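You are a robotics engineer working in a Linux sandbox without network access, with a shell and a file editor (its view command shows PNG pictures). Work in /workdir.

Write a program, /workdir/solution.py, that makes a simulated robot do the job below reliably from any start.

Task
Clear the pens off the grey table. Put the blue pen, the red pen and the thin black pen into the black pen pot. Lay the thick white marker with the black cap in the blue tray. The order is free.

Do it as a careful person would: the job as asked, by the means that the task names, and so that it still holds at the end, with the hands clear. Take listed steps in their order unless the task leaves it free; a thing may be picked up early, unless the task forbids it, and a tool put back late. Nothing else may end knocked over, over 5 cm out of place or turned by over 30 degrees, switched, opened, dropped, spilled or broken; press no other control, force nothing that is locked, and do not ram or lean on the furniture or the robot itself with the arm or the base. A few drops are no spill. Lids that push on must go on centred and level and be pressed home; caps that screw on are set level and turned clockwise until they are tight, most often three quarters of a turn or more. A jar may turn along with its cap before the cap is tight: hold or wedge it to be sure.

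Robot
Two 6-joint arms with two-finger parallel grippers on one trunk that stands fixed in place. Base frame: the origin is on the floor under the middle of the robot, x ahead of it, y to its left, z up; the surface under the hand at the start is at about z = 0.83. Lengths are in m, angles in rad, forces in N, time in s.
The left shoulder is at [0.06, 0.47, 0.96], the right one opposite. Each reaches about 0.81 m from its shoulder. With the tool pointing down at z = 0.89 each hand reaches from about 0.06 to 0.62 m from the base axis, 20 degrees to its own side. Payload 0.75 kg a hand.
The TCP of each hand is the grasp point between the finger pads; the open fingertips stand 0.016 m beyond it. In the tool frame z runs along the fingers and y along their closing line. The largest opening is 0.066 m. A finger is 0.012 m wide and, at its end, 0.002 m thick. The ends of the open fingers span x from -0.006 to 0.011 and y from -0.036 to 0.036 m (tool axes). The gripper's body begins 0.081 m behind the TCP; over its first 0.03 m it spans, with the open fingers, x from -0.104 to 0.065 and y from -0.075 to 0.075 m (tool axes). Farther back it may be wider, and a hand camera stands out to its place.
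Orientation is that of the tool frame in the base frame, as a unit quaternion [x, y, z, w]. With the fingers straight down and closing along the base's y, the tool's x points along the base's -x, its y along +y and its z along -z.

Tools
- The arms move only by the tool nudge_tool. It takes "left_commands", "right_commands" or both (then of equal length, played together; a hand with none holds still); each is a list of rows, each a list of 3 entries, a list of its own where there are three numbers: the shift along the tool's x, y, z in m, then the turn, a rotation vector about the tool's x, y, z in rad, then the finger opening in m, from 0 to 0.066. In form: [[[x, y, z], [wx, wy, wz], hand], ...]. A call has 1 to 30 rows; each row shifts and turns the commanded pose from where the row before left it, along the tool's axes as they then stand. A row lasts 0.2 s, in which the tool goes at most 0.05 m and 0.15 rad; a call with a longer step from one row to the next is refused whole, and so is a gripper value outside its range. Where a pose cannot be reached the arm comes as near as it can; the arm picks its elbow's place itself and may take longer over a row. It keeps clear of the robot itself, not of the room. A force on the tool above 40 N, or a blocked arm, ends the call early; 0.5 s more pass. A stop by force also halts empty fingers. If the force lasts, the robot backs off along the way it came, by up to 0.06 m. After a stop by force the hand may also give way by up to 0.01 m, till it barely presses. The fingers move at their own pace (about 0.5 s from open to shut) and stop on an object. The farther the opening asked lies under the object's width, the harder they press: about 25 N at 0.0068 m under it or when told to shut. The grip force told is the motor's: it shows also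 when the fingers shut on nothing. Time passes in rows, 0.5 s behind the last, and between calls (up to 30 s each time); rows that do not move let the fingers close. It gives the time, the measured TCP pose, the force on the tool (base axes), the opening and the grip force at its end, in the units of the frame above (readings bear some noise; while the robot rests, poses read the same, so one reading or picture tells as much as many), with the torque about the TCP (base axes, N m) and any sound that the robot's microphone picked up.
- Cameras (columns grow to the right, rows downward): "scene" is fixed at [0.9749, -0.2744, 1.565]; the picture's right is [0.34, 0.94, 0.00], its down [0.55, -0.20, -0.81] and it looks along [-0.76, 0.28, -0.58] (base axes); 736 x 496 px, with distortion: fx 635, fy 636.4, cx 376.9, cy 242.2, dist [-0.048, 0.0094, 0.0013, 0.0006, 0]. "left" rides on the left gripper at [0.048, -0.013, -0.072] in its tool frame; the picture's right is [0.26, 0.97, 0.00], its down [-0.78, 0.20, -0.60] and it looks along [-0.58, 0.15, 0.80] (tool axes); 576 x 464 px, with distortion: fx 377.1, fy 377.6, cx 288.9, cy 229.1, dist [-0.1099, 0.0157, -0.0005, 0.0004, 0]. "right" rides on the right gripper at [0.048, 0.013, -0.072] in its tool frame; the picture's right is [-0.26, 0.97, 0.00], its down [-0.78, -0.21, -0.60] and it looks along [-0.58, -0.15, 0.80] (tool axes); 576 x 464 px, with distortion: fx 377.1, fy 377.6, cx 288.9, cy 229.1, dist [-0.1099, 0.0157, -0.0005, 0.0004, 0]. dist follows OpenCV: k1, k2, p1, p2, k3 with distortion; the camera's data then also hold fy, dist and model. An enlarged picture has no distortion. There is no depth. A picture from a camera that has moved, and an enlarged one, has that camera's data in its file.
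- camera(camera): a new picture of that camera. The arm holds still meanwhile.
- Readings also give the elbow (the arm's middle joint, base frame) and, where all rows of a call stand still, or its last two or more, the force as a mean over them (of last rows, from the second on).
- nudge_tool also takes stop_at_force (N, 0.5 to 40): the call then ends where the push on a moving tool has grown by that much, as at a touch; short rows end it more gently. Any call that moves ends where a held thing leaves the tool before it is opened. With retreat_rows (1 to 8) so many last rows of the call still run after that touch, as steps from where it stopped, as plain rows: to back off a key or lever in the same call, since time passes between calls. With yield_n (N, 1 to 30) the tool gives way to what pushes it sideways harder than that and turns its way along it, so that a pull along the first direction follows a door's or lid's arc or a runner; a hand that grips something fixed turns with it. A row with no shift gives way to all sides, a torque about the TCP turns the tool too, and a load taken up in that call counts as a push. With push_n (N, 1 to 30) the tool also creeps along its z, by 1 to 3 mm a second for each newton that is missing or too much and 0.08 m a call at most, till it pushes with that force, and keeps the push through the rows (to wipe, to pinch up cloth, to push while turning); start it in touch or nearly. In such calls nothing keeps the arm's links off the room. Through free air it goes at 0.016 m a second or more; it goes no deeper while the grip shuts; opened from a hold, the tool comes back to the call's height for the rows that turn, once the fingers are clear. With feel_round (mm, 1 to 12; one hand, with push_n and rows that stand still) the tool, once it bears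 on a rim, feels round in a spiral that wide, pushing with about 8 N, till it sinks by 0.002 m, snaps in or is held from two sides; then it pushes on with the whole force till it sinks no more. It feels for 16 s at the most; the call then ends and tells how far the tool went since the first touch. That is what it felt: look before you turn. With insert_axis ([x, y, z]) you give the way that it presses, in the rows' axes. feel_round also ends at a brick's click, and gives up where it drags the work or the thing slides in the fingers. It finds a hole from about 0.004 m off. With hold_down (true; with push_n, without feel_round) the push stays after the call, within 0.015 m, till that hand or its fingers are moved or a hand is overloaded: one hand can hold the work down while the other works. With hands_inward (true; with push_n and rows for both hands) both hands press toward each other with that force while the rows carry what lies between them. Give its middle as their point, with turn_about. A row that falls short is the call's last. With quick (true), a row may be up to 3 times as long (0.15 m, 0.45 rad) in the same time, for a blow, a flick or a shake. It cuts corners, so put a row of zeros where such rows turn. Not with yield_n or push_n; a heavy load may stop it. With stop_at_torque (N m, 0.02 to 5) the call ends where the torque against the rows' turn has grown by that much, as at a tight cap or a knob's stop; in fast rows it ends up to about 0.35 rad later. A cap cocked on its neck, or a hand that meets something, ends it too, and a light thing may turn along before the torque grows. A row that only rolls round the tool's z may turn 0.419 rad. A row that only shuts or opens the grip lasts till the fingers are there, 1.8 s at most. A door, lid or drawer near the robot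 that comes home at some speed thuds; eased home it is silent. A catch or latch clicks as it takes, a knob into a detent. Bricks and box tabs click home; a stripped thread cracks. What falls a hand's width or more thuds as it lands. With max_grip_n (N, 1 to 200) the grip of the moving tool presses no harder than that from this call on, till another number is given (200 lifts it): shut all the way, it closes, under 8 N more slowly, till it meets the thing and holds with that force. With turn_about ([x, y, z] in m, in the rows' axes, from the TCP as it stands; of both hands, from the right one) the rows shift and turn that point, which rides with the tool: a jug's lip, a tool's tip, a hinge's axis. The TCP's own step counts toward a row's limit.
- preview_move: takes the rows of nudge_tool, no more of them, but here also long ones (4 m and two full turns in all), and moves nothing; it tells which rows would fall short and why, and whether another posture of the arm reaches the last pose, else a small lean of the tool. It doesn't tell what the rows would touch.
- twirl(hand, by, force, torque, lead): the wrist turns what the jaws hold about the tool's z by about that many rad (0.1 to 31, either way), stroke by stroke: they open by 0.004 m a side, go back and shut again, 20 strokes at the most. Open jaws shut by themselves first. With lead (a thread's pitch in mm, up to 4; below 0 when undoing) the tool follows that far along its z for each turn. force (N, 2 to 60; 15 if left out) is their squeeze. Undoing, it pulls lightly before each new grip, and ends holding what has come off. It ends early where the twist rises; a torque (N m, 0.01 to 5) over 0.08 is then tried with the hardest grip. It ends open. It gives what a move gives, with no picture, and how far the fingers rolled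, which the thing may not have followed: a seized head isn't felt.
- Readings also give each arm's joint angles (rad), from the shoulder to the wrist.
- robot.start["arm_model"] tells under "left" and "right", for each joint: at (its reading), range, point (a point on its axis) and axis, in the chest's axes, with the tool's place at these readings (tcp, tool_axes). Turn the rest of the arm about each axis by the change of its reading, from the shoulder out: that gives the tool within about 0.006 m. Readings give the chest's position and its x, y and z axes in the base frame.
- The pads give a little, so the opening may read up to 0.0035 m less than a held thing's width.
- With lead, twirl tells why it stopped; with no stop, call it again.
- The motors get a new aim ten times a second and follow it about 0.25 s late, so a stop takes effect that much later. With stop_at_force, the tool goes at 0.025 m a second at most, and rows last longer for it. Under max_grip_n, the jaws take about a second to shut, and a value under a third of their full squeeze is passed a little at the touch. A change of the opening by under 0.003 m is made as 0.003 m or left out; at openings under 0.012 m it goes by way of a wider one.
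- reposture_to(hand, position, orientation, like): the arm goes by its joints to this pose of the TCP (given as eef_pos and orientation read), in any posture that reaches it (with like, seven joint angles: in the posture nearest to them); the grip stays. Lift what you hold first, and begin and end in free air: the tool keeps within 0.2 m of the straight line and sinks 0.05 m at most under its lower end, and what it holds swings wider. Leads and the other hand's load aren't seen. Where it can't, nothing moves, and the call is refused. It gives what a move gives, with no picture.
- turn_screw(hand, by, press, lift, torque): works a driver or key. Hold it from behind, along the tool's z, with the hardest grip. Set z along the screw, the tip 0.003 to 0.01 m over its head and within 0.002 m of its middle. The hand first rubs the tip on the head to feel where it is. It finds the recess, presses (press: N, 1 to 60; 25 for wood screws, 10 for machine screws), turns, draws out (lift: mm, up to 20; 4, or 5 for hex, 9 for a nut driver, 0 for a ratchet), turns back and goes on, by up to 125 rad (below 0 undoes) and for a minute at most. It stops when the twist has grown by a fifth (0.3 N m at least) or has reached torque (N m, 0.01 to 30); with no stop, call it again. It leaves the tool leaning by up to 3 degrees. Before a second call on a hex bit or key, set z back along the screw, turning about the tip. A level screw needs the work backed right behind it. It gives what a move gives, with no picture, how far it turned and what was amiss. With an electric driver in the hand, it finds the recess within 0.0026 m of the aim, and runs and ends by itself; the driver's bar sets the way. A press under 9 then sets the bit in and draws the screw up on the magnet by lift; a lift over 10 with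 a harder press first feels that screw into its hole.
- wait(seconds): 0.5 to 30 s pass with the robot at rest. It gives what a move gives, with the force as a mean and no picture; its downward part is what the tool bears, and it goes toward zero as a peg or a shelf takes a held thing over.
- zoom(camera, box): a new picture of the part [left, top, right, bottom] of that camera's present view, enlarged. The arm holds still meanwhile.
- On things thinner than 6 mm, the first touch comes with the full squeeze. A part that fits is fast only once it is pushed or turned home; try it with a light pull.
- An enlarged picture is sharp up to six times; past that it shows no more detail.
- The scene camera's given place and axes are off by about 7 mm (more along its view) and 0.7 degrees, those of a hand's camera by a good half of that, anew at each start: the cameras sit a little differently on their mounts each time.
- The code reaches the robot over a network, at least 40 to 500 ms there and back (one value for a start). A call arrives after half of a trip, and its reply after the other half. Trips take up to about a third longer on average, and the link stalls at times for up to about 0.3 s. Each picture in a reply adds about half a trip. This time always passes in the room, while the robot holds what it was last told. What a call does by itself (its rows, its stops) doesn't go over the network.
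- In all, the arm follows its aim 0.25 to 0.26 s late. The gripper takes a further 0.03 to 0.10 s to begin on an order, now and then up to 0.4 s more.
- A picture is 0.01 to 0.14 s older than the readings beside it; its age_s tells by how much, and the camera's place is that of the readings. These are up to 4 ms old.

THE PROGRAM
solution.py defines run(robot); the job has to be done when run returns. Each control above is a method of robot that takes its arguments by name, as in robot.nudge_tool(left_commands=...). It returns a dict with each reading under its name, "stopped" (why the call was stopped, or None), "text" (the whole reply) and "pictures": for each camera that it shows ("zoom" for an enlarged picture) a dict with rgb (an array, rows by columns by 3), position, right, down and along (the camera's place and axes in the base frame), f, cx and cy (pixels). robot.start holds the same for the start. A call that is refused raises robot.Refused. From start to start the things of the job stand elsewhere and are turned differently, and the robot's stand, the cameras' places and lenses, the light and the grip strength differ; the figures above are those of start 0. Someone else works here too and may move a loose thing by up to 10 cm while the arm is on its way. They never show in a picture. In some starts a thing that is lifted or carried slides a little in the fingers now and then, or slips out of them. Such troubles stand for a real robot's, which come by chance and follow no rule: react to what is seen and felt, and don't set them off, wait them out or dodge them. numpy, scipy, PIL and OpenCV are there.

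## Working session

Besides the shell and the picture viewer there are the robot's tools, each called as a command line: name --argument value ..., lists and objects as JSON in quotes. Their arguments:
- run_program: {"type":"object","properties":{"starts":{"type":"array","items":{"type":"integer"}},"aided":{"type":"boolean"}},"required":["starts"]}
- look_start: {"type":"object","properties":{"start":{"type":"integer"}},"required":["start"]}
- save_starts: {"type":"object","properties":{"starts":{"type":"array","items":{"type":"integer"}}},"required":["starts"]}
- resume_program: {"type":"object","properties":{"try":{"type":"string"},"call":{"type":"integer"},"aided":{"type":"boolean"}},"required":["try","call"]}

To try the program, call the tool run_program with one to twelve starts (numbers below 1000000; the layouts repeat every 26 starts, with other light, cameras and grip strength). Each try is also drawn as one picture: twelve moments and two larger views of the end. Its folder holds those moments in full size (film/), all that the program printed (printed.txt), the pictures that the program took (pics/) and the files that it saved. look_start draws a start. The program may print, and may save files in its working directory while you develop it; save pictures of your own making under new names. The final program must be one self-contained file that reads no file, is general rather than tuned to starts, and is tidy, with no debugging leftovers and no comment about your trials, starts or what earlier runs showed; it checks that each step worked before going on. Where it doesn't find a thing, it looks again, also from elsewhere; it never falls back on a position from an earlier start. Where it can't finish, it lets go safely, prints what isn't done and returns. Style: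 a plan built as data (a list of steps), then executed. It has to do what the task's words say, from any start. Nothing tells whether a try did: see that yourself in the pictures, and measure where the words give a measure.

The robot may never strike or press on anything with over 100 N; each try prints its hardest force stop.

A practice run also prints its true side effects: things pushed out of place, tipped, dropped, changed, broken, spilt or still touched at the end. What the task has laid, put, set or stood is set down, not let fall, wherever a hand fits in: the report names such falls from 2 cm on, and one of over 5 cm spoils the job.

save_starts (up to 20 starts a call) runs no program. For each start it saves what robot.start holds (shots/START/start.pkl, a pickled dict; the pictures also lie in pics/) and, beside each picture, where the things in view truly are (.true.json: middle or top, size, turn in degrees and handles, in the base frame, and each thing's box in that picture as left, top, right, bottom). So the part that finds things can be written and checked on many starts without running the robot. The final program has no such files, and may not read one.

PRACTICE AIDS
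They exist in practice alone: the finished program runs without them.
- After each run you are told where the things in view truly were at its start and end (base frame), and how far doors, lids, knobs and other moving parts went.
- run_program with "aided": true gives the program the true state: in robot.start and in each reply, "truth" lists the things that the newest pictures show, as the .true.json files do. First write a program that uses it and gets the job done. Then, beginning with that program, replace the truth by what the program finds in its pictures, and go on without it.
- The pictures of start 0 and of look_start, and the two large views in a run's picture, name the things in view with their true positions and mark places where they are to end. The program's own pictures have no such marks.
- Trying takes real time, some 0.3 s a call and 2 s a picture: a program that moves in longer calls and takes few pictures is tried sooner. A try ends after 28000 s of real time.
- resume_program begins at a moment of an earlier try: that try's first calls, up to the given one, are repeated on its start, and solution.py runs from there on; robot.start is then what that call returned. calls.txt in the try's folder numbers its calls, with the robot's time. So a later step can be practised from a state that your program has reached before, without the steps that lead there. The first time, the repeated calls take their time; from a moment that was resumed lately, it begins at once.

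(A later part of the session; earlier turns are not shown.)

```bash
cd /workdir && ls && cat src/a_base.py && cat src/b_arm.py && cat src/c_drive.py
```

```text
dev.py
e1.py
e2.py
feas.py
kin.py
lg.py
mont.py
ortho.py
pics
runs
sheet.py
shots
solution.py
src
start0
t1.py
t2.py
tmp
vt.py
"""Put the three pens into the pen pot and lay the marker in the blue tray."""
from dataclasses import dataclass
from itertools import product

import cv2
import numpy as np
from scipy.ndimage import map_coordinates
from scipy.optimize import least_squares, minimize
from scipy.spatial.transform import Rotation

# ---------------------------------------------------------------- dimensions (m)

TABLE_Z = 0.83
POT_RADIUS, POT_HEIGHT, POT_FLOOR = 0.039, 0.095, 0.005
TRAY_LENGTH, TRAY_WIDTH, TRAY_HEIGHT, TRAY_FLOOR = 0.215, 0.17, 0.022, 0.002
PEN_LENGTH, PEN_RADIUS = 0.142, 0.005
MARKER_LENGTH, MARKER_RADIUS = 0.135, 0.009
FULL_OPENING = 0.066
UP = np.array([0.0, 0.0, 1.0])


def spin(vector):
    return cv2.Rodrigues(np.asarray(vector, float))[0]


def spin_of(matrix):
    return Rotation.from_matrix(matrix).as_rotvec()


def heading(angle):
    return np.array([np.cos(angle), np.sin(angle), 0.0])


def bearing(vector):
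    return np.arctan2(vector[1], vector[0])


def length(vector):
    return float(np.linalg.norm(vector))


def unit(vector):
    return vector / length(vector)


def at_height(point, z):
    return np.array([point[0], point[1], z])


class Trouble(Exception):
    """A step did not go as it should."""


# ---------------------------------------------------------------- arm geometry

SHOULDER = {"left": np.array([0.06, 0.47, 0.96]), "right": np.array([0.06, -0.47, 0.96])}
UPPER_ARM, FOREARM, HAND = np.array([0.06, 0.0, 0.3]), 0.3, 0.2
LONGEST_REACH = 0.596
WRIST_TO_TOOL = np.array([[0.0, 0.0, 1.0], [0.0, 1.0, 0.0], [-1.0, 0.0, 0.0]])
# Waist, shoulder, elbow, forearm roll, wrist bend and hand roll. The wrist stays bent to
# one side, so that no path between two postures crosses its singularity.
JOINT_LOW = np.array([-2.0, -1.7, 0.1, -2.6, 0.3, -2.92])
JOINT_HIGH = np.array([2.0, 1.17, 2.95, 2.6, 2.1, 2.92])
# Balls (x, y, z, radius) in the tool frame; a finger's y counts from its pad.
FINGER_BALLS = np.array([[0.002, 0.001, 0.009, 0.007], [0.002, 0.008, -0.015, 0.014],
                         [0.0, 0.018, -0.048, 0.024], [0.0, 0.018, -0.075, 0.025]])
BODY_BALLS = np.array([[0.0, -0.055, -0.1, 0.025], [0.0, 0.0, -0.1, 0.03], [0.0, 0.055, -0.1, 0.025],
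                       [0.048, 0.0, -0.088, 0.024], [-0.045, 0.0, -0.108, 0.03],
                       [-0.08, 0.0, -0.108, 0.032], [0.0, 0.0, -0.15, 0.04], [0.0, 0.0, -0.2, 0.045]])


def tool_axes(azimuth, tilt):
    """The tool with its camera facing the azimuth and its fingers tilted from down toward it."""
    return spin(UP * azimuth) @ spin([0, -tilt, 0]) @ np.diag([-1.0, 1.0, -1.0])


def forward(side, joints):
    """TCP, tool axes and elbow of a posture."""
    waist, shoulder, elbow, roll, bend, twist = joints
    plane = spin(UP * waist)
    elbow_at = SHOULDER[side] + plane @ spin([0, shoulder, 0]) @ UPPER_ARM
    forearm = plane @ spin([0, shoulder + elbow - np.pi / 2, 0])
    axes = forearm @ spin([roll, 0, 0]) @ spin([0, bend, 0]) @ spin([twist, 0, 0]) @ WRIST_TO_TOOL
    return elbow_at + FOREARM * forearm[:, 0] + HAND * axes[:, 2], axes, elbow_at


def inverse(side, tcp, axes, slack=0.0):
    """The posture for a pose, or None if it lies beyond the limits."""
    wrist = tcp - HAND * axes[:, 2] - SHOULDER[side]
    span, upper = length(wrist), length(UPPER_ARM)
    if not 0.12 < span <= LONGEST_REACH + min(slack, 0.009):
        return None
    rise = np.arcsin(wrist[2] / span)
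    at_shoulder = np.arccos((upper ** 2 + span ** 2 - FOREARM ** 2) / (2 * upper * span))
    at_wrist = np.arccos((FOREARM ** 2 + span ** 2 - upper ** 2) / (2 * FOREARM * span))
    shoulder = np.arctan2(UPPER_ARM[2], UPPER_ARM[0]) - rise - at_shoulder
    pitch = at_wrist - rise
    rest = (spin(UP * bearing(wrist)) @ spin([0, pitch, 0])).T @ axes @ WRIST_TO_TOOL.T
    joints = np.array([bearing(wrist), shoulder, pitch - shoulder + np.pi / 2,
                       np.arctan2(rest[1, 0], -rest[2, 0]), np.arccos(np.clip(rest[0, 0], -1, 1)),
                       np.arctan2(rest[0, 1], rest[0, 2])])
    inside = (joints >= JOINT_LOW - slack) & (joints <= JOINT_HIGH + slack)
    return joints if inside.all() else None


def strain(side, tcp, axes):
    """How near a pose is to the arm's limits: 0 at ease, infinite out of reach."""
    joints = inverse(side, tcp, axes)
    if joints is None:
        return np.inf
    spare = np.minimum(joints - JOINT_LOW, JOINT_HIGH - joints)[3:]
    reach = LONGEST_REACH - length(tcp - HAND * axes[:, 2] - SHOULDER[side])
    return np.sum(np.maximum(0, 1 - spare / 0.35) ** 2) + max(0, 1 - reach / 0.05) ** 2


def hand_balls(tcp, axes, opening, load=None):
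    """Balls that cover the hand, with those of what it holds."""
    fingers = FINGER_BALLS + [0, opening / 2, 0, 0]
    balls = np.vstack([fingers, fingers * [1, -1, 1, 1], BODY_BALLS] + ([] if load is None else [load]))
    return np.column_stack([tcp + balls[:, :3] @ axes.T, balls[:, 3]])


def arm_balls(side, joints, opening, load=None):
    tcp, axes, elbow = forward(side, joints)
    wrist = tcp - HAND * axes[:, 2]
    links = [[*(a + (b - a) * share), 0.045] for a, b in ((SHOULDER[side], elbow), (elbow, wrist))
             for share in (0.2, 0.4, 0.6, 0.8, 1.0)]
    return np.vstack([hand_balls(tcp, axes, opening, load), links])


def gap_to_cylinder(balls, centre, radius, top):
    across = np.linalg.norm(balls[:, :2] - centre[:2], axis=1) - radius
    above = balls[:, 2] - top
    outside = np.hypot(np.maximum(across, 0), np.maximum(above, 0))
    return np.min(outside + np.minimum(np.maximum(across, above), 0) - balls[:, 3])


def gap_between(balls, others):
    apart = np.linalg.norm(balls[:, None, :3] - others[None, :, :3], axis=2)
    return np.min(apart - balls[:, None, 3] - others[None, :, 3])


# ---------------------------------------------------------------- moving an arm

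class Arm:
    """One arm: its readings, the pose it was last told, and moves made of rows."""

    def __init__(self, robot, side):
        self.robot, self.side = robot, side
        self.opening = FULL_OPENING
        self.load = None
        self.read(robot.start)
        self.aim = (self.tcp, self.axes)

    def read(self, reply):
        self.tcp = np.array(reply[f"{self.side}_eef_pos"], float)
        self.axes = Rotation.from_quat(reply[f"{self.side}_orientation"]).as_matrix()
        self.width = reply[f"{self.side}_width"]
        self.force = np.array(reply[f"{self.side}_wrist_force"], float)
        mirror = -1 if self.side == "left" else 1
        angles = np.delete(np.array(reply[f"{self.side}_joint angles"], float), 2)
        self.joints = angles * [mirror, 1, 1, mirror, 1, mirror]

    def balls(self):
        return arm_balls(self.side, self.joints, self.opening, self.load)

    def follow(self, poses, **options):
        """Play one row for each pose. Raises Trouble if the arm is stopped on the way."""
        for first in range(0, len(poses), 30):
            rows, (tcp, axes) = [], self.aim
            for next_tcp, next_axes in poses[first:first + 30]:
                rows.append([(axes.T @ (next_tcp - tcp)).tolist(),
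                             spin_of(axes.T @ next_axes).tolist(), self.opening])
                tcp, axes = next_tcp, next_axes
            reply = self.robot.nudge_tool(**{f"{self.side}_commands": rows}, **options)
            self.read(reply)
            halted = reply["stopped"] or ("fell short" if "out of reach" in reply["text"] else None)
            self.aim = (self.tcp, self.axes) if halted else (tcp, axes)
            if halted:
                raise Trouble(f"the {self.side} arm {halted}")

    def line(self, tcp, axes=None, step=0.025):
        """Go straight to a pose."""
        from_tcp, from_axes = self.aim
        turn = np.zeros(3) if axes is None else spin_of(from_axes.T @ axes)
        count = int(max(length(tcp - from_tcp) / step, length(turn) / (4 * step))) + 1
        self.follow([(from_tcp + (tcp - from_tcp) * share, from_axes @ spin(turn * share))
                     for share in np.arange(1, count + 1) / count])

    def shift(self, vector, step=0.025):
        self.line(self.aim[0] + vector, step=step)

    def settle(self, tcp, within=0.002):
        """Take out what the soft joints leave between the TCP and the place it was sent to."""
        for _ in range(3):
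            miss = tcp - self.tcp
            if not within < length(miss) < 0.03:
                break
            self.shift(0.8 * miss)

    def swing(self, postures):
        """Go through finely spaced postures in rows of a moderate length."""
        poses = [forward(self.side, joints)[:2] for joints in postures]
        kept = []
        for pose, coming in zip(poses, poses[1:]):
            tcp, axes = kept[-1] if kept else self.aim
            if length(coming[0] - tcp) > 0.032 or length(spin_of(axes.T @ coming[1])) > 0.125:
                kept.append(pose)
        self.follow(kept + poses[-1:])

    def set_fingers(self, opening):
        self.opening = opening
        self.follow([self.aim])


def raised(joints, rise):
    """The posture with the wrist higher, drawn in as far as the reach demands."""
    tcp, axes, _ = forward("left", joints)
    wrist = tcp - HAND * axes[:, 2] - SHOULDER["left"]
    height, upper = min(wrist[2] + rise, 0.45), length(UPPER_ARM)
    span = min(np.hypot(length(wrist[:2]), height), LONGEST_REACH - 0.01)
    slope = np.arcsin(height / span)
    shoulder = (np.arctan2(UPPER_ARM[2], UPPER_ARM[0]) - slope
                - np.arccos((upper ** 2 + span ** 2 - FOREARM ** 2) / (2 * upper * span)))
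    pitch = np.arccos((FOREARM ** 2 + span ** 2 - upper ** 2) / (2 * FOREARM * span)) - slope
    return np.r_[joints[0], shoulder, max(pitch - shoulder + np.pi / 2, JOINT_LOW[2]), joints[3:]]


def spaced(stops, spacing):
    path = [stops[0]]
    for a, b in zip(stops, stops[1:]):
        count = int(np.abs(b - a).sum() / spacing) + 1
        path += [a + (b - a) * share for share in np.arange(1, count + 1) / count]
    return path


def route(start, goal, gap, wanted=0.035):
    """Postures from start to goal by the lowest way that keeps the wanted gap to all things."""
    wanted = min(wanted, gap(start) - 0.004, gap(goal) - 0.004)
    ways = [[start, goal]]
    for rise in (0.04, 0.08, 0.12, 0.18, 0.25):
        high_start, high_goal = raised(start, rise), raised(goal, rise)
        ways += [[start, raised((start + goal) / 2, rise), goal], [start, high_start, high_goal, goal],
                 [start, high_start, np.r_[high_start[:3], goal[3:]], high_goal, goal],
                 [start, high_start, np.r_[high_goal[:3], start[3:]], high_goal, goal]]
    gaps = []
    for stops in ways:
        gaps.append(min(gap(joints) for joints in spaced(stops, 0.15)))
        if gaps[-1] >= wanted:
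            break
    if max(gaps) < min(wanted, 0.005):
        raise Trouble("there is no clear way for the arm")
    return spaced(ways[int(np.argmax(gaps))], 0.025)
```

```bash
cd /workdir && cat src/d_see.py && cat vt.py
```

```text
# ---------------------------------------------------------------- pictures

SEARCH_AREA = ((0.15, 0.68), (-0.68, 0.56))
UNKNOWN = 0.3  # Evidence runs up to 1 for a full match; what is hidden counts this much.


class View:
    """A picture without distortion, as maps of features that are NaN where the view is blocked."""

    def __init__(self, picture):
        self.origin = np.array(picture["position"], float)
        self.axes = np.column_stack([picture["right"], picture["down"], picture["along"]])
        self.focal, self.middle = picture["f"], np.array([picture["cx"] + 20, picture["cy"] + 20])
        lens = np.array([[self.focal, 0, picture["cx"]],
                         [0, picture.get("fy", self.focal), picture["cy"]], [0, 0, 1]], float)
        pinhole = np.array([[self.focal, 0, self.middle[0]], [0, self.focal, self.middle[1]], [0, 0, 1]])
        rows, columns = picture["rgb"].shape[:2]
        maps = cv2.initUndistortRectifyMap(lens, np.array(picture.get("dist", np.zeros(5)), float), None,
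                                           pinhole, (columns + 40, rows + 40), cv2.CV_32FC1)
        smooth = cv2.GaussianBlur(picture["rgb"].astype(np.float32), (0, 0), 0.6)
        self.colour = np.log(cv2.remap(smooth, *maps, cv2.INTER_LINEAR, borderValue=(np.nan,) * 3) + 10)
        red, green, blue = self.colour.transpose(2, 0, 1)
        most, least = self.colour.max(2), self.colour.min(2)
        self.maps = {"red": red - np.maximum(green, blue), "blue": blue - red,
                     "white": least, "black": 0.5 * least - 1.5 * most}

    def pixels(self, points):
        seen = (points - self.origin).astype(np.float32) @ self.axes.astype(np.float32)
        return seen[..., :2] * (self.focal / np.maximum(seen[..., 2:], 1e-3)) + self.middle.astype(np.float32)

    def sample(self, feature, points):
        where = np.clip(self.pixels(points).reshape(-1, 2), -9, 9999).astype(np.float32)
        block = np.resize(where, (len(where) // 1024 + 1, 1024, 2))
        values = cv2.remap(self.maps[feature], block, None, cv2.INTER_LINEAR, borderValue=np.nan)
        return values.ravel()[:len(where)].reshape(points.shape[:-1])

    def evidence(self, feature, contrast, inside, outside):
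        """How far the feature is stronger at the inside points than at the outside points."""
        step = (self.sample(feature, inside) - self.sample(feature, outside)) / contrast
        return np.nan_to_num(np.tanh(1.5 * np.maximum(step, -0.2)), nan=UNKNOWN)

    def grain(self, points):
        """The width of a pixel at these points."""
        return np.linalg.norm(points - self.origin, axis=-1) / self.focal

    def hide(self, points, margin):
        """Block out the convex hull of the points, and a margin of pixels round it."""
        points = points[(points - self.origin) @ self.axes[:, 2] > 0.015]
        if len(points) > 2:
            hull = cv2.convexHull(np.clip(self.pixels(points), -5000, 5000).astype(np.int32))
            mask = np.zeros(self.colour.shape[:2], np.uint8)
            cv2.fillConvexPoly(mask, hull, 1)
            cv2.polylines(mask, [hull], True, 1, 2 * margin + 1)
            for values in self.maps.values():
                values[mask > 0] = np.nan

    def hide_balls(self, balls):
        ring = circle(12)[:, :2] @ self.axes[:, :2].T
        for *centre, radius in balls:
            if (centre - self.origin) @ self.axes[:, 2] > radius:
                self.hide(centre + ring * radius, 4)

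    def hide_cylinder(self, centre, radius, top):
        self.hide(np.vstack([at_height(centre, z) + circle(16) * radius for z in (TABLE_Z, top)]), 1)


def circle(count):
    return headings(np.arange(count) * 2 * np.pi / count)


def headings(angles):
    return np.stack([np.cos(angles), np.sin(angles), np.zeros_like(angles)], -1)


def table_grid(spacing, z):
    x, y = np.meshgrid(*(np.arange(low, high, spacing) for low, high in SEARCH_AREA))
    return np.column_stack([x.ravel(), y.ravel(), np.full(x.size, z)])


def climb(score, starts, spread, rounds=9, keep=10, children=40):
    """The best parameters near the starts, by random steps that shrink as the match is tightened."""
    chance = np.random.default_rng(0)
    best = np.atleast_2d(starts)
    for turn in range(rounds):
        steps = chance.normal(size=(keep * children, len(spread))) * spread * 0.72 ** turn
        cloud = np.vstack([best, np.resize(best, steps.shape) + steps])
        values = score(cloud, max(0.0, 1 - turn / (rounds - 4)))
        best = cloud[np.argsort(-values)[:keep]]
    return best[0], float(values.max())


def distinct(guesses, values, count, apart):
    """The best few guesses whose places, in the first two columns, lie apart."""
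    chosen, values = [], values.copy()
    while len(chosen) < count and np.isfinite(values).any():
        chosen.append(guesses[np.argmax(values)])
        values[np.linalg.norm(guesses[:, :2] - chosen[-1][:2], axis=1) < apart] = -np.inf
    return chosen


def finger_corners(opening, side):
    """Corners of a finger's end and of its root in the tool frame."""
    return np.array([[x, side * (opening / 2 + y), z]
                     for z, xs, ys in ((0.0145, (-0.001, 0.0075), (0.0, 0.004)),
                                       (-0.045, (-0.019, 0.0195), (0.005, 0.03)))
                     for x in xs for y in ys])


def camera_offset(view, arm):
    """How far a hand's camera sits from its stated place, from the outline of the open fingers."""
    edges, outward = [], []
    for side in (1, -1):
        corners = finger_corners(arm.width, side)
        for first, normal in ((0, [-1, -side, 0]), (3, [1, side, 0])):
            edges += [corners[first] + (corners[first + 4] - corners[first]) * share
                      for share in np.linspace(0.03, 0.4, 10)]
            outward += [normal] * 10
    edges, outward = arm.tcp + np.array(edges) @ arm.axes.T, np.array(outward) @ arm.axes.T

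    def score(offsets, slack):
        points, reach = edges - (offsets @ view.axes.T)[:, None], outward * (0.0004 + 0.0015 * slack)
        return (view.evidence("black", 0.6, points - reach, points + reach).mean(1)
                - 0.01 * np.sum((offsets / 0.003) ** 2, axis=1))

    offset, value = climb(score, np.zeros(3), np.full(3, 0.002))
    return arm.axes.T @ view.axes @ offset, value


# ---------------------------------------------------------------- finding pens and the marker

@dataclass(frozen=True)
class Kind:
    """A kind of stick. Each section is (feature, full contrast, from, to) along it from its middle."""
    name: str
    length: float
    radius: float
    sections: tuple
    ends: tuple  # Where it has lost its full width, at either end.


def pen_kind(colour, contrast):
    return Kind(f"{colour} pen", PEN_LENGTH, PEN_RADIUS,
                ((colour, contrast, -0.060, 0.019), ("black", 0.45, 0.023, 0.053)), (-0.067, 0.065))


RED_PEN, BLUE_PEN, BLACK_PEN = pen_kind("red", 0.5), pen_kind("blue", 0.5), pen_kind("black", 0.45)
MARKER = Kind("marker", MARKER_LENGTH, MARKER_RADIUS,
              (("white", 0.3, -0.058, 0.016), ("black", 0.6, 0.022, 0.064)), (-0.071, 0.072))


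@dataclass
class Stick:
    """A pen or the marker where it was seen."""
    kind: Kind
    centre: np.ndarray
    direction: np.ndarray
    score: float = 0.0

    def balls(self):
        along = np.linspace(-0.5, 0.5, 17)[:, None] * (self.kind.length - 2 * self.kind.radius)
        return np.column_stack([self.centre + along * self.direction, np.full(17, self.kind.radius)])


def stick_score(view, kind, centres, directions, slack, spacing=0.004):
    """How well the picture shows such a stick at each pose: each section stands out from both
    its sides, and nothing of the sort goes on beyond the ends."""
    across = np.cross(directions, centres - view.origin)
    across /= np.linalg.norm(across, axis=1, keepdims=True)
    facing = np.cross(directions, across) * 0.7 * kind.radius
    margin = np.maximum(1.2 * view.grain(centres), 0.0012) + slack * 0.003
    inner = across * np.maximum(kind.radius - margin, 0.2 * kind.radius)[:, None]
    outer = across * (kind.radius + margin + 0.5 * view.grain(centres))[:, None]

    def stands_out(feature, contrast, places, lift=1):
        axis = (centres + lift * facing)[:, None] + np.asarray(places)[:, None] * directions[:, None]
        sides = [view.evidence(feature, contrast, axis + side * inner[:, None], axis + side * outer[:, None])
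                 for side in (1, -1)]
        return 0.7 * np.minimum(*sides) + 0.3 * np.maximum(*sides)

    parts = [stands_out(feature, contrast, np.linspace(a, b, int((b - a) / spacing) + 2)).mean(1)
             for feature, contrast, a, b in kind.sections]
    overrun = []
    for end, (feature, contrast, _, _) in zip(kind.ends, kind.sections):
        places = end + np.sign(end) * (np.array([0.0, 0.003, 0.012, 0.02]) + slack * 0.006)
        beyond = np.minimum(stands_out(feature, contrast, places), stands_out(feature, contrast, places, -1))
        overrun.append(np.maximum(beyond - 0.15, 0).mean(1))
    return (0.5 * np.mean(parts, 0) + 0.25 * (parts[0] + np.min(parts, 0))
            - 0.15 * np.sum(overrun, 0) - 0.5 * np.max(overrun, 0))


def stick_guesses(view, kind):
    """Rough poses (x, y, yaw) of sticks on the table."""
    grid = table_grid(0.004, TABLE_Z + kind.radius)
    ring = circle(8)[:, :2] @ view.axes[:, :2].T * (2.2 * kind.radius)
    yaws, guesses = np.arange(40) * np.pi / 20, []
    for feature, contrast, a, b in kind.sections:
        steps = view.sample(feature, grid)[:, None] - view.sample(feature, grid[:, None] + ring)
        strength = np.sort(np.clip(np.nan_to_num(steps / contrast), 0, 2), axis=1)[:, 2:6].mean(1)
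        seeds = np.argsort(-strength)[:500]
        places = grid[seeds[strength[seeds] > 0.25], None] - headings(yaws) * (a + b) / 2
        places[..., 2] = yaws
        guesses.append(places.reshape(-1, 3))
    guesses = np.vstack(guesses)
    centres = guesses * [1, 1, 0] + UP * (TABLE_Z + kind.radius)
    return distinct(guesses, stick_score(view, kind, centres, headings(guesses[:, 2]), 1, 0.014), 6, 0.025)


def fit_stick(view, kind, guess, hand=None, table=TABLE_Z, doubt=0.005):
    """The stick near a guess. For a hand's camera, hand is the TCP: the table's height is known
    there within doubt, and its slope only within some degrees."""
    level = table + kind.radius

    def poses(values):
        x, y, yaw, stretch, slope = values.T
        centres = np.column_stack([x, y, np.full(len(x), level)])
        directions = headings(yaw) * np.cos(slope)[:, None] + UP * np.sin(slope)[:, None]
        return view.origin + (centres - view.origin) * (1 + stretch[:, None]), directions

    def score(values, slack):
        centres, directions = poses(values)
        match = stick_score(view, kind, centres, directions, slack)
        if hand is None:
            return match
        along = np.sum(((hand - centres) * directions)[:, :2], axis=1).clip(-0.07, 0.07)
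        nearest = centres + directions * along[:, None]
        allowed = doubt + 0.05 * np.linalg.norm((nearest - hand)[:, :2], axis=1)
        return match - 0.015 * (((nearest[:, 2] - level) / allowed) ** 2 + (values[:, 4] / 0.06) ** 2)

    loose = 0 if hand is None else 1
    best, value = climb(score, [*guess, 0, 0], np.array([0.006, 0.006, 0.07, 0.04 * loose, 0.04 * loose]),
                        rounds=9 + 3 * loose)
    centres, directions = poses(best[None])
    return Stick(kind, centres[0], directions[0], value)


# ---------------------------------------------------------------- finding the pot and the tray

def pot_score(view, feet, slack):
    """How well the picture shows the pot standing on each of these points."""
    toward = view.origin - feet
    azimuth = np.arctan2(toward[:, 1], toward[:, 0])[:, None]
    graze = np.arccos(np.minimum(POT_RADIUS / np.linalg.norm(toward[:, :2], axis=1), 0.9))[:, None]
    margin = (np.maximum(1.5 * view.grain(feet), 0.0012) + slack * 0.006)[:, None, None]
    fan, ladder = np.linspace(-1, 1, 11), np.linspace(0.1, 0.9, 6) * POT_HEIGHT

    def edge(angles, heights, inside, outside, feature="black", contrast=0.5):
        radial, axis = headings(angles), feet[:, None] + UP * np.asarray(heights)[..., None]
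        return view.evidence(feature, contrast, axis + radial * (POT_RADIUS + inside),
                             axis + radial * (POT_RADIUS + outside)).mean(1)

    foot = edge(azimuth + fan * graze, 0.0, -1.5 * margin, 1.5 * margin)
    walls = [edge(azimuth + side * graze + 0 * ladder, ladder, -margin, margin) for side in (1, -1)]
    far_rim = edge(azimuth + np.pi + fan * 1.3, POT_HEIGHT, -0.002 - 1.5 * margin, 1.5 * margin)
    mouth = edge(azimuth + fan * 1.2, POT_HEIGHT, -0.002 - 1.5 * margin, -0.001, contrast=0.3)
    lip = edge(azimuth + np.pi + fan * 1.3, POT_HEIGHT, -0.002 - 1.5 * margin, -0.001, contrast=0.3)
    return 0.3 * foot + 0.15 * np.sum(walls, 0) + 0.2 * np.maximum(far_rim, lip) + 0.2 * mouth


def fit_pot(view, near=None, reach=0.05):
    """The middle of the pot's foot and its score, anywhere or near a given place."""
    grid = table_grid(0.008, TABLE_Z)
    if near is not None:
        grid = grid[np.linalg.norm((grid - near)[:, :2], axis=1) < reach]

    def feet(values):
        places = np.column_stack([values[:, :2], np.full(len(values), TABLE_Z)])
        return view.origin + (places - view.origin) * (1 + values[:, 2:])

    def score(values, slack):
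        return pot_score(view, feet(values), slack) - 0.01 * ((feet(values)[:, 2] - TABLE_Z) / 0.01) ** 2

    fits = [climb(score, [*guess[:2], 0], np.array([0.005, 0.005, 0.015]))
            for guess in distinct(grid, pot_score(view, grid, 1), 4, 0.02)]
    best, value = max(fits, key=lambda fit: fit[1])
    return feet(best[None])[0], value


def tray_score(view, poses, slack):
    """How well the picture shows the blue tray at each pose (x, y, yaw of its long side)."""
    centres = poses * [1, 1, 0] + UP * TABLE_Z
    margin = (np.maximum(2 * view.grain(centres), 0.003) + slack * 0.014)[:, None, None]
    edges = []
    for quarter in range(4):
        out, along = (headings(poses[:, 2] + turns * np.pi / 2)[:, None] for turns in (quarter, quarter + 1))
        depth, breadth = (TRAY_WIDTH, TRAY_LENGTH) if quarter % 2 else (TRAY_LENGTH, TRAY_WIDTH)
        edge = centres[:, None] + out * depth / 2 + along * breadth * np.linspace(-0.42, 0.42, 8)[:, None]
        edge = edge + UP * TRAY_HEIGHT * (np.sum((edge - view.origin) * out, axis=2, keepdims=True) > 0)
        edges.append(view.evidence("blue", 0.4, edge - out * margin, edge + out * margin).mean(1))
    return np.mean(edges, 0)


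def fit_tray(view):
    """The tray's pose (x, y, yaw) and its score."""
    grid = table_grid(0.015, TABLE_Z)
    blue = np.nan_to_num(view.sample("blue", grid), nan=np.inf)
    grid = grid[blue > np.median(np.append(blue[np.isfinite(blue)], 0)) + 0.15]
    guesses = np.array([[x, y, yaw] for x, y, _ in grid for yaw in np.arange(15) * np.pi / 15] + [[0.0] * 3])
    fits = [climb(lambda poses, slack: tray_score(view, poses, slack), guess, np.array([0.01, 0.01, 0.1]))
            for guess in distinct(guesses, tray_score(view, guesses, 1), 3, 0.03)]
    return max(fits, key=lambda fit: fit[1])

import time,json,pickle,sys
exec(''.join(open(f'src/{n}.py').read() for n in('a_base','b_arm','c_drive','d_see')))
from dev import load,truth
from feas import layout
class Fake: pass
def arms_of(state):
    f=Fake(); f.start=state; A={h:Arm(f,h) for h in SHOULDER}
    for a in A.values(): a.opening=a.width
    return A
def hide_fingers(v,a):
    for side in(1,-1):
        c=finger_corners(a.width,side); c=np.vstack([c,c[4:]*[1.15,1,0]+[0,0,-.06]]); v.hide(a.tcp+c@a.axes.T,6)
def mkview(p,cam,state,cal=True):
    v=View(p); A=arms_of(state)
    for h,a in A.items():
        if h==cam:
            if cal and a.width>.024: v.cal=camera_offset(v,a); v.origin=v.origin+a.axes@v.cal[0]
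            hide_fingers(v,a)
        elif cal: v.hide_balls(a.balls())
    return v,A
def canvas(v):
    im=np.nan_to_num(np.exp(v.colour)-10)[:,:,::-1]*1.3; im[np.isnan(v.maps['red'])]*=[1,.6,1]
    return np.ascontiguousarray(np.clip(im,0,255).astype(np.uint8))
def poly(im,v,P,col,closed=True): cv2.polylines(im,[(v.pixels(np.array(P))*16).astype(np.int32)],closed,col,1,cv2.LINE_AA,4)
def draw_stick(im,v,s,col=(0,255,0)):
    w=unit(np.cross(s.direction,s.centre-v.origin))*s.kind.radius; u=s.direction; c=s.centre
    a,b=(-.063,.054) if s.kind!=MARKER else(-.0675,.0675)
    poly(im,v,[c+u*a+w,c+u*b+w,c+u*s.kind.length/2,c+u*b-w,c+u*a-w],col)
def draw_pot(im,v,f):
    for z in(0,POT_HEIGHT): poly(im,v,f+UP*z+circle(32)*POT_RADIUS,(0,255,255))
if __name__=='__main__':
  for s in range(int(sys.argv[1]),int(sys.argv[2])):
    d=load(s); v,A=mkview(d['pictures']['scene'],'scene',d); L=layout(s%26); t0=time.time()
    get=lambda n:[t for t in L if t['name']==n]
    f,sc=fit_pot(v); out=f"{s:2d} pot {sc:.2f} {length((f-get('pen pot')[0]['centre'])[:2])*1000:3.0f}"
    tr,sc=fit_tray(v); t=get('blue tray')[0]; out+=f" tray {sc:.2f} {length(tr[:2]-t.get('centre',t.get('top'))[:2])*1000:3.0f} {(np.degrees(tr[2])-t['yaw'])%180-90:3.0f}"
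    v.hide_cylinder(f,.041,.927)
    for k,t in zip((BLUE_PEN,BLACK_PEN,RED_PEN,MARKER),get('pen')+get('marker pen')):
        F=[fit_stick(v,k,g) for g in stick_guesses(v,k)]; e=[length((x.centre-t['centre'])[:2]) for x in F]
        good=max([x.score for x,q in zip(F,e) if q<.04],default=0); bad=max([x.score for x,q in zip(F,e) if q>=.04],default=0)
        out+=f" | {k.name[:4]} {good:.2f}/{bad:.2f}"+('!' if good<bad+.15 else ' ')
    print(out,f'{time.time()-t0:.1f}s')
```

```bash
cd /workdir && cat src/x_aided.py && cat src/log.py && cat lg.py && cat dev.py
```

```text
r_=np.radians
PINCH=np.array([.005,0,.0125]); SIGHT={'left':unit(np.array([-.58,.15,.8])),'right':unit(np.array([-.58,-.15,.8]))}
class Job:
    def __init__(s,robot):
        s.robot=robot; s.arms={h:Arm(robot,h) for h in SHOULDER}; s.T={}; s.full=0
        P=[t for t in robot.start['truth'] if t['name']=='pen']
        for n,t in zip(('blue','black','red'),P): s.T[n]=t
        s.update(robot.start)
    def update(s,r):
        for t in r['truth']:
            if t['name']=='pen':
                n=min(('blue','black','red'),key=lambda n:length(np.array(s.T[n]['centre'])-t['centre']) if n!=getattr(s,'held',None) else .012); s.T[n]=t
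            elif t['name'] in('pen pot','marker pen'): s.T[t['name']]=t
            elif t['name']=='blue tray': s.T['tray']={'centre':t.get('centre',t.get('top')),'yaw':t['yaw']}
        s.pot=np.array(s.T['pen pot']['centre'])
    def pic(s,c,tag):
        s.robot.tag=tag; r=s.robot.camera(camera=c); s.update(r); return r
    def box(s):
        p=s.robot.start['pictures']['scene']; X=np.array([[*(s.pot[:2]+[i*.09,j*.09]),z] for i in(-1,1) for j in(-1,1) for z in(.83,1.1)])-p['position']
        uv=np.c_[X@p['right'],X@p['down']]/(X@p['along'])[:,None]*p['f']+[p['cx'],p['cy']]; H,W=p['rgb'].shape[:2]
        return np.clip(np.r_[uv.min(0),uv.max(0)],0,[W,H,W,H]).astype(int).tolist()
    def zoom(s,box,tag): s.robot.tag=tag; s.robot.zoom(camera='scene',box=box)
    def other(s,a): return s.arms['left' if a.side=='right' else 'right']
    def gap(s,balls,a,table=True):
        g=min(gap_to_cylinder(balls,s.pot,.06 if s.full else .04,.98 if s.full else .925),.62-np.max(balls[:,0]+balls[:,3]))
        for sh in SHOULDER.values(): g=min(g,gap_to_cylinder(balls[:-10] if table or len(balls)>24 else balls,sh,.085,1.02))
        if table: g=min(g,np.min(balls[:,2]-balls[:,3])-.85,gap_between(balls,s.other(a).balls())-.02)
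        return g
    def travel(s,a,p,R):
        q=inverse(a.side,p,R,.1); st=inverse(a.side,*a.aim,.25)
        a.swing(route(st,q,lambda j:s.gap(arm_balls(a.side,j,a.opening,a.load),a)))
    def park(s,a):
        y=SHOULDER[a.side][1]; s.travel(a,np.array([.3,y*.95,1.12]),tool_axes(0,0))
    def insertions(s,h,a):
        for o,l in product((-75,-60,-45,-30,-15,15,30,45,60,75),(8,0,-10,-20)):
            A=bearing(s.pot-SHOULDER[h])+r_(o); Q=tool_axes(A+np.pi,-r_(90-a-l))
            k=max(strain(h,at_height(s.pot,z)+heading(A)*.114*np.sin(r_(l))-Q@PINCH,Q) for z in(.95,1.09))+abs(l-8)/20+.3*(1-np.cos(A))
            yield k,A,l,Q
    def choose(s,n):
        t=s.T[n]; c=np.array(t['centre']); best=(np.inf,); pen=n!='marker pen'
        for h,e,a,b in product(SHOULDER if pen else ['right'],(0,np.pi),(35,25,15) if pen else (15,5,25),(0,10,-10)):
            az=r_(t['yaw'])+e; R=spin(heading(az)*r_(b))@tool_axes(az,r_(a)); p=c-(.043 if pen else 0)*heading(az)-R@PINCH
            k=strain(h,p,R)+.3*strain(h,p-R[:,2]*.1,R)+abs(a-15-20*pen)/20+abs(b)/10
            if not k<best[0]: continue
            g=min(s.gap(hand_balls(p-R[:,2]*d,R,.04),None,False) for d in(0,.05,.1))
            k+=max(0,1-g/.03)**2*3+max(0,.23-p[0])*50
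            if pen: k+=min(i[0] for i in s.insertions(h,a))
            if k<best[0]: best=(k,h,az,a,b,p,R)
        return best
    def pick(s,n):
        for attempt in range(4):
            s.pic('scene','find '+n); k,h,az,a,b,p,R=s.choose(n); c=np.array(s.T[n]['centre']); arm=s.arms[h]
            print(n,h,'cost %.1f'%k,'tilt',a,b); s.park(s.other(arm)); arm.opening=.04 if n!='marker pen' else .048
            s.travel(arm,p-R[:,2]*.09-heading(az)*.025,R); s.pic(h,'far '+n)
            arm.line(p-R[:,2]*.03); arm.settle(p-R[:,2]*.03); s.pic(h,'near '+n)
            if length(s.T[n]['centre']-c)>.01: print('MOVED',c,s.T[n]['centre']); arm.line(p-R[:,2]*.1); continue
            arm.shift(p+UP*.008-arm.tcp); 
            for i in range(12):
                z=arm.tcp[2]; arm.shift(-UP*.003)
                if z-arm.tcp[2]<.0008 and arm.tcp[2]-arm.aim[0][2]>.002 and arm.tcp[2]<p[2]+.012: break
            print('  touch dz %.1f lag %.1f steps %d'%((arm.tcp[2]-p[2])*1000,(arm.tcp[2]-arm.aim[0][2])*1000,i),arm.force,np.round((arm.tcp-p)*1000,1))
            arm.shift(UP*(.005 if n!='marker pen' else .014)); s.pic(h,'down '+n)
            arm.set_fingers(0); s.held=n; print('  width',arm.width,arm.force); s.pic(h,'shut '+n)
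            try: arm.line(p-R[:,2]*.03+UP*.07)
            except Trouble as e: print(e)
            s.pic(h,'lifted '+n); print('  width',arm.width)
            if arm.width>.003: return arm,a,R.T@heading(az)
            s.held=None; arm.set_fingers(.04)
    def tell(s,arm,n,d,tag):
        s.pic('scene',tag+' '+n); t=s.T[n]; off=.043 if n!='marker pen' else 0
        print('  ',tag,'centre err',np.round((t['centre']-(arm.tcp+arm.axes@(PINCH+d*off)))*1000,1),'pred dir',np.round(arm.axes@d,2),{k:v for k,v in t.items() if k not in('name','size')},arm.width)
    def observe(s,o,holder_balls,A):
        best=(np.inf,)
        for az,tilt in product(r_(np.arange(-180,180,15)),r_([10,0,20])):
            R=tool_axes(az,tilt); p=at_height(s.pot,.97)-R@SIGHT[o.side]*.3; k=strain(o.side,p,R)+abs(tilt-r_(10))*3+max(0,np.cos(az-A)+.3)*3
            if k<best[0]:
                b=arm_balls(o.side,inverse(o.side,p,R),.066); k+=max(0,1-gap_between(b,holder_balls)/.1)*5+max(0,1-s.gap(b,None,False)/.03)*5
                if k<best[0]: best=(k,p,R,az)
        print('  observer cost %.1f az %.0f A %.0f'%(best[0],np.degrees(best[3]),np.degrees(A))); o.opening=.066; s.travel(o,*best[1:3])
    def pen(s,n):
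        arm,a,d=s.pick(n); arm.load=np.array([[*(PINCH+d*t),.008] for t in(.03,.06,.09,.114)]); s.tell(arm,n,d,'lifted')
        k,A,l,Q=min(s.insertions(arm.side,a),key=lambda i:i[0]); print('  insert cost %.1f lean %d'%(k,l)); o=s.other(arm)
        tipto=lambda z:at_height(s.pot,z)-Q@(PINCH+d*.114)
        s.observe(o,arm_balls(arm.side,inverse(arm.side,tipto(.975),Q,.1),0),A); s.pic(o.side,'bg '+n); box=s.box(); s.zoom(box,'bg '+n)
        s.travel(arm,tipto(.98),Q); arm.settle(tipto(.98)); s.tell(arm,n,d,'hover'); s.pic(o.side,'hover '+n); s.zoom(box,'hover '+n); s.pic(arm.side,'stub '+n)
        for z in(.93,.89,.86,.845,.838,.832,.826,.82):
            arm.line(tipto(z)-heading(A)*(.98-z)*.07*np.sign(l),step=.015); print('    ',z,np.round((arm.tcp-arm.aim[0])*1000,1),arm.force)
            if arm.tcp[2]-arm.aim[0][2]>.014: break
        s.tell(arm,n,d,'in'); s.pic(o.side,'in '+n)
        arm.set_fingers(.025); arm.load=None; s.tell(arm,n,d,'open'); s.full=1
        arm.line(arm.aim[0]-Q[:,2]*.07+UP*.02); s.tell(arm,n,d,'back'); s.held=None; s.pic(o.side,'done '+n); print('   pot',s.T['pen pot'])
        s.park(arm); s.park(o)
    def marker(s):
        n='marker pen'; arm,a,d=s.pick(n); arm.load=np.array([[*(PINCH+d*t),.012] for t in(-.06,-.03,.03,.06)]); t=s.T['tray']
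        c=at_height(t['centre'],.841)
        k,R=min(((strain('right',c-R@PINCH,R),R) for R in[tool_axes(r_(t['yaw']+e),r_(a)) for e in(90,-90,70,-70,110,-110)]),key=lambda i:i[0])
        p=c-R@PINCH; s.travel(arm,p+UP*.1,R); s.tell(arm,n,d,'hover'); s.pic('right','hover tray'); arm.line(p+UP*.04); s.pic('right','low tray');arm.line(p+UP*.005)
        for i in range(12):
            z=arm.tcp[2]; arm.shift(-UP*.003)
            if z-arm.tcp[2]<.0008 and arm.tcp[2]-arm.aim[0][2]>.002 and arm.tcp[2]<p[2]+.012: break
        print('  touch dz %.1f lag %.1f steps %d'%((arm.tcp[2]-p[2])*1000,(arm.tcp[2]-arm.aim[0][2])*1000,i),arm.force)
        arm.shift(UP*.006); arm.set_fingers(.04); arm.load=None; arm.line(p+UP*.15); s.tell(arm,n,d,'done'); s.held=None; s.pic('right','done tray')
def run(robot):
  try: run2(robot)
  except Exception as e: print('FAIL',repr(e))
  print('\n'*3+'.'*3000)
def run2(robot):
    j=Job(robot)
    for a in j.arms.values(): j.park(a)
    j.marker()
    for n in('red','black','blue'): j.pen(n)
    j.pic('scene','end')

# ---- development only
import pickle, traceback
class Spy:
    def __init__(s,robot):
        s._r=robot; s.start=robot.start; s.Refused=robot.Refused; s.log=[]; s.state={}; s.truth=robot.start.get('truth',[]); s.tag=''
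        s.keep('start',{},robot.start)
    def keep(s,name,kw,r):
        if 'left_eef_pos' in r: s.state={k:v for k,v in r.items() if k not in('pictures','text','truth','arm_model')}
        if r.get('pictures'): s.truth=r.get('truth',[])
        pics={c:{**p,'rgb':cv2.imencode('.png',p['rgb'])[1]} for c,p in r.get('pictures',{}).items()}
        s.log.append(dict(name=name,tag=s.tag,kw={k:v for k,v in kw.items() if 'commands' not in k},state=s.state,pictures=pics,truth=r.get('truth'),text=r.get('text','')))
        for line in r.get('text','').split('\n'):
            if name=='nudge_tool' and not line.startswith(('time_s','left','right','chest')): print('      [%d] t=%.1f'%(len(s.log)-1,s.state['time_s']),line[:200])
    def __getattr__(s,name):
        f=getattr(s._r,name)
        def call(**kw):
            r=f(**kw); s.keep(name,kw,r); return r
        return call
_run=run
def run(robot):
    spy=Spy(robot)
    try: _run(spy)
    finally: pickle.dump(spy.log,open('log.pkl','wb'))
import pickle,cv2,numpy as np,glob
def log(run,start="*"):
    L=pickle.load(open(glob.glob(f'runs/{int(run):03d}_start{start}/log.pkl')[0],'rb'))
    return L
def pic(e,c=None):
    c=c or next(iter(e['pictures'])); p=dict(e['pictures'][c]); p['rgb']=cv2.imdecode(p['rgb'],1); return p
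def show(run,idx,cols=4,w=380,start="*"):
    from sheet import sheet
    L=log(run,start); ims=[]
    for i in idx:
        im=pic(L[i])['rgb'][:,:,::-1].copy(); cv2.putText(im,f"{i} {L[i]['tag']}",(5,22),0,.8,(0,255,255),2); ims.append(im)
    sheet(ims,'tmp/s.png',cols,w)
import pickle,json,cv2,numpy as np
from scipy.spatial.transform import Rotation as Rot
from scipy.optimize import least_squares
def load(s): return pickle.load(open(f'shots/{s}/start.pkl','rb'))
def truth(s,c): return json.load(open(f'shots/{s}/pics/000_{c}.true.json'))['things']
def camR(p): return np.stack([p['right'],p['down'],p['along']],1).astype(float)
def proj(p,X,R=None,t=None):
    R=camR(p) if R is None else R; t=np.array(p['position']) if t is None else t
    q=(np.asarray(X)-t)@R; x=q[...,0]/q[...,2]; y=q[...,1]/q[...,2]
    k1,k2,p1,p2,k3=p.get('dist',np.zeros(5)); r2=x*x+y*y; g=1+k1*r2+k2*r2*r2+k3*r2**3
    xd=x*g+2*p1*x*y+p2*(r2+2*x*x); yd=y*g+p1*(r2+2*y*y)+2*p2*x*y
    return np.stack([p['f']*xd+p['cx'],p.get('fy',p['f'])*yd+p['cy']],-1)
A=np.linspace(0,2*np.pi,24,endpoint=False)
def shape(t):
    if 'centre' not in t or 'yaw' not in t: return None
    c=np.array(t['centre']); y=np.radians(t['yaw']); u=np.array([np.cos(y),np.sin(y),0]); v=np.array([-u[1],u[0],0]); z=np.array([0,0,1.])
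    if t.get('tilt',0)>3: return None
    ring=lambda s,r:[c+u*s+r*(v*np.cos(a)+z*np.sin(a)) for a in A]
    if t['name']=='pen': return np.array(ring(.071,.002)+ring(-.071,.002)+ring(.058,.005)+ring(-.058,.005))
    if t['name']=='marker pen': return np.array(ring(.0675,.008)+ring(-.0675,.008))
    if t['name']=='pen pot': return np.array([c+z*h+.039*(u*np.cos(a)+v*np.sin(a)) for a in A for h in(-.048,.047)])
    if t['name'] in('blue tray','grey tray'):
        r=.012
        return np.array([c+z*h+u*(i*(.085-r)+r*np.cos(a))+v*(j*(.1075-r)+r*np.sin(a)) for a in A for h in(-.011,.011) for i in(-1,1) for j in(-1,1)])
def fitcam(p,things,W,H,sp=0.02,sr=0.1):
    obs=[(shape(t),np.array(t['box'],float)) for t in things if 'box' in t and shape(t) is not None]
    R0=camR(p); t0=np.array(p['position'],float)
    def f(x):
        R=Rot.from_rotvec(x[:3]).as_matrix()@R0; r=[]
        for X,b in obs:
            uv=proj(p,X,R,t0+x[3:]); bb=np.r_[uv.min(0),uv.max(0)]
            ok=[b[0]>2,b[1]>2,b[2]<W-2,b[3]<H-2]
            if all(ok): r+=list(bb-b)
        return np.r_[r,x[:3]/sr,x[3:]/sp]
    o=least_squares(f,np.zeros(6),loss='soft_l1',f_scale=1.5)
    return o.x,len(o.fun)-6,np.sqrt(np.mean(o.fun[:-6]**2)) if len(o.fun)>6 else 0
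```

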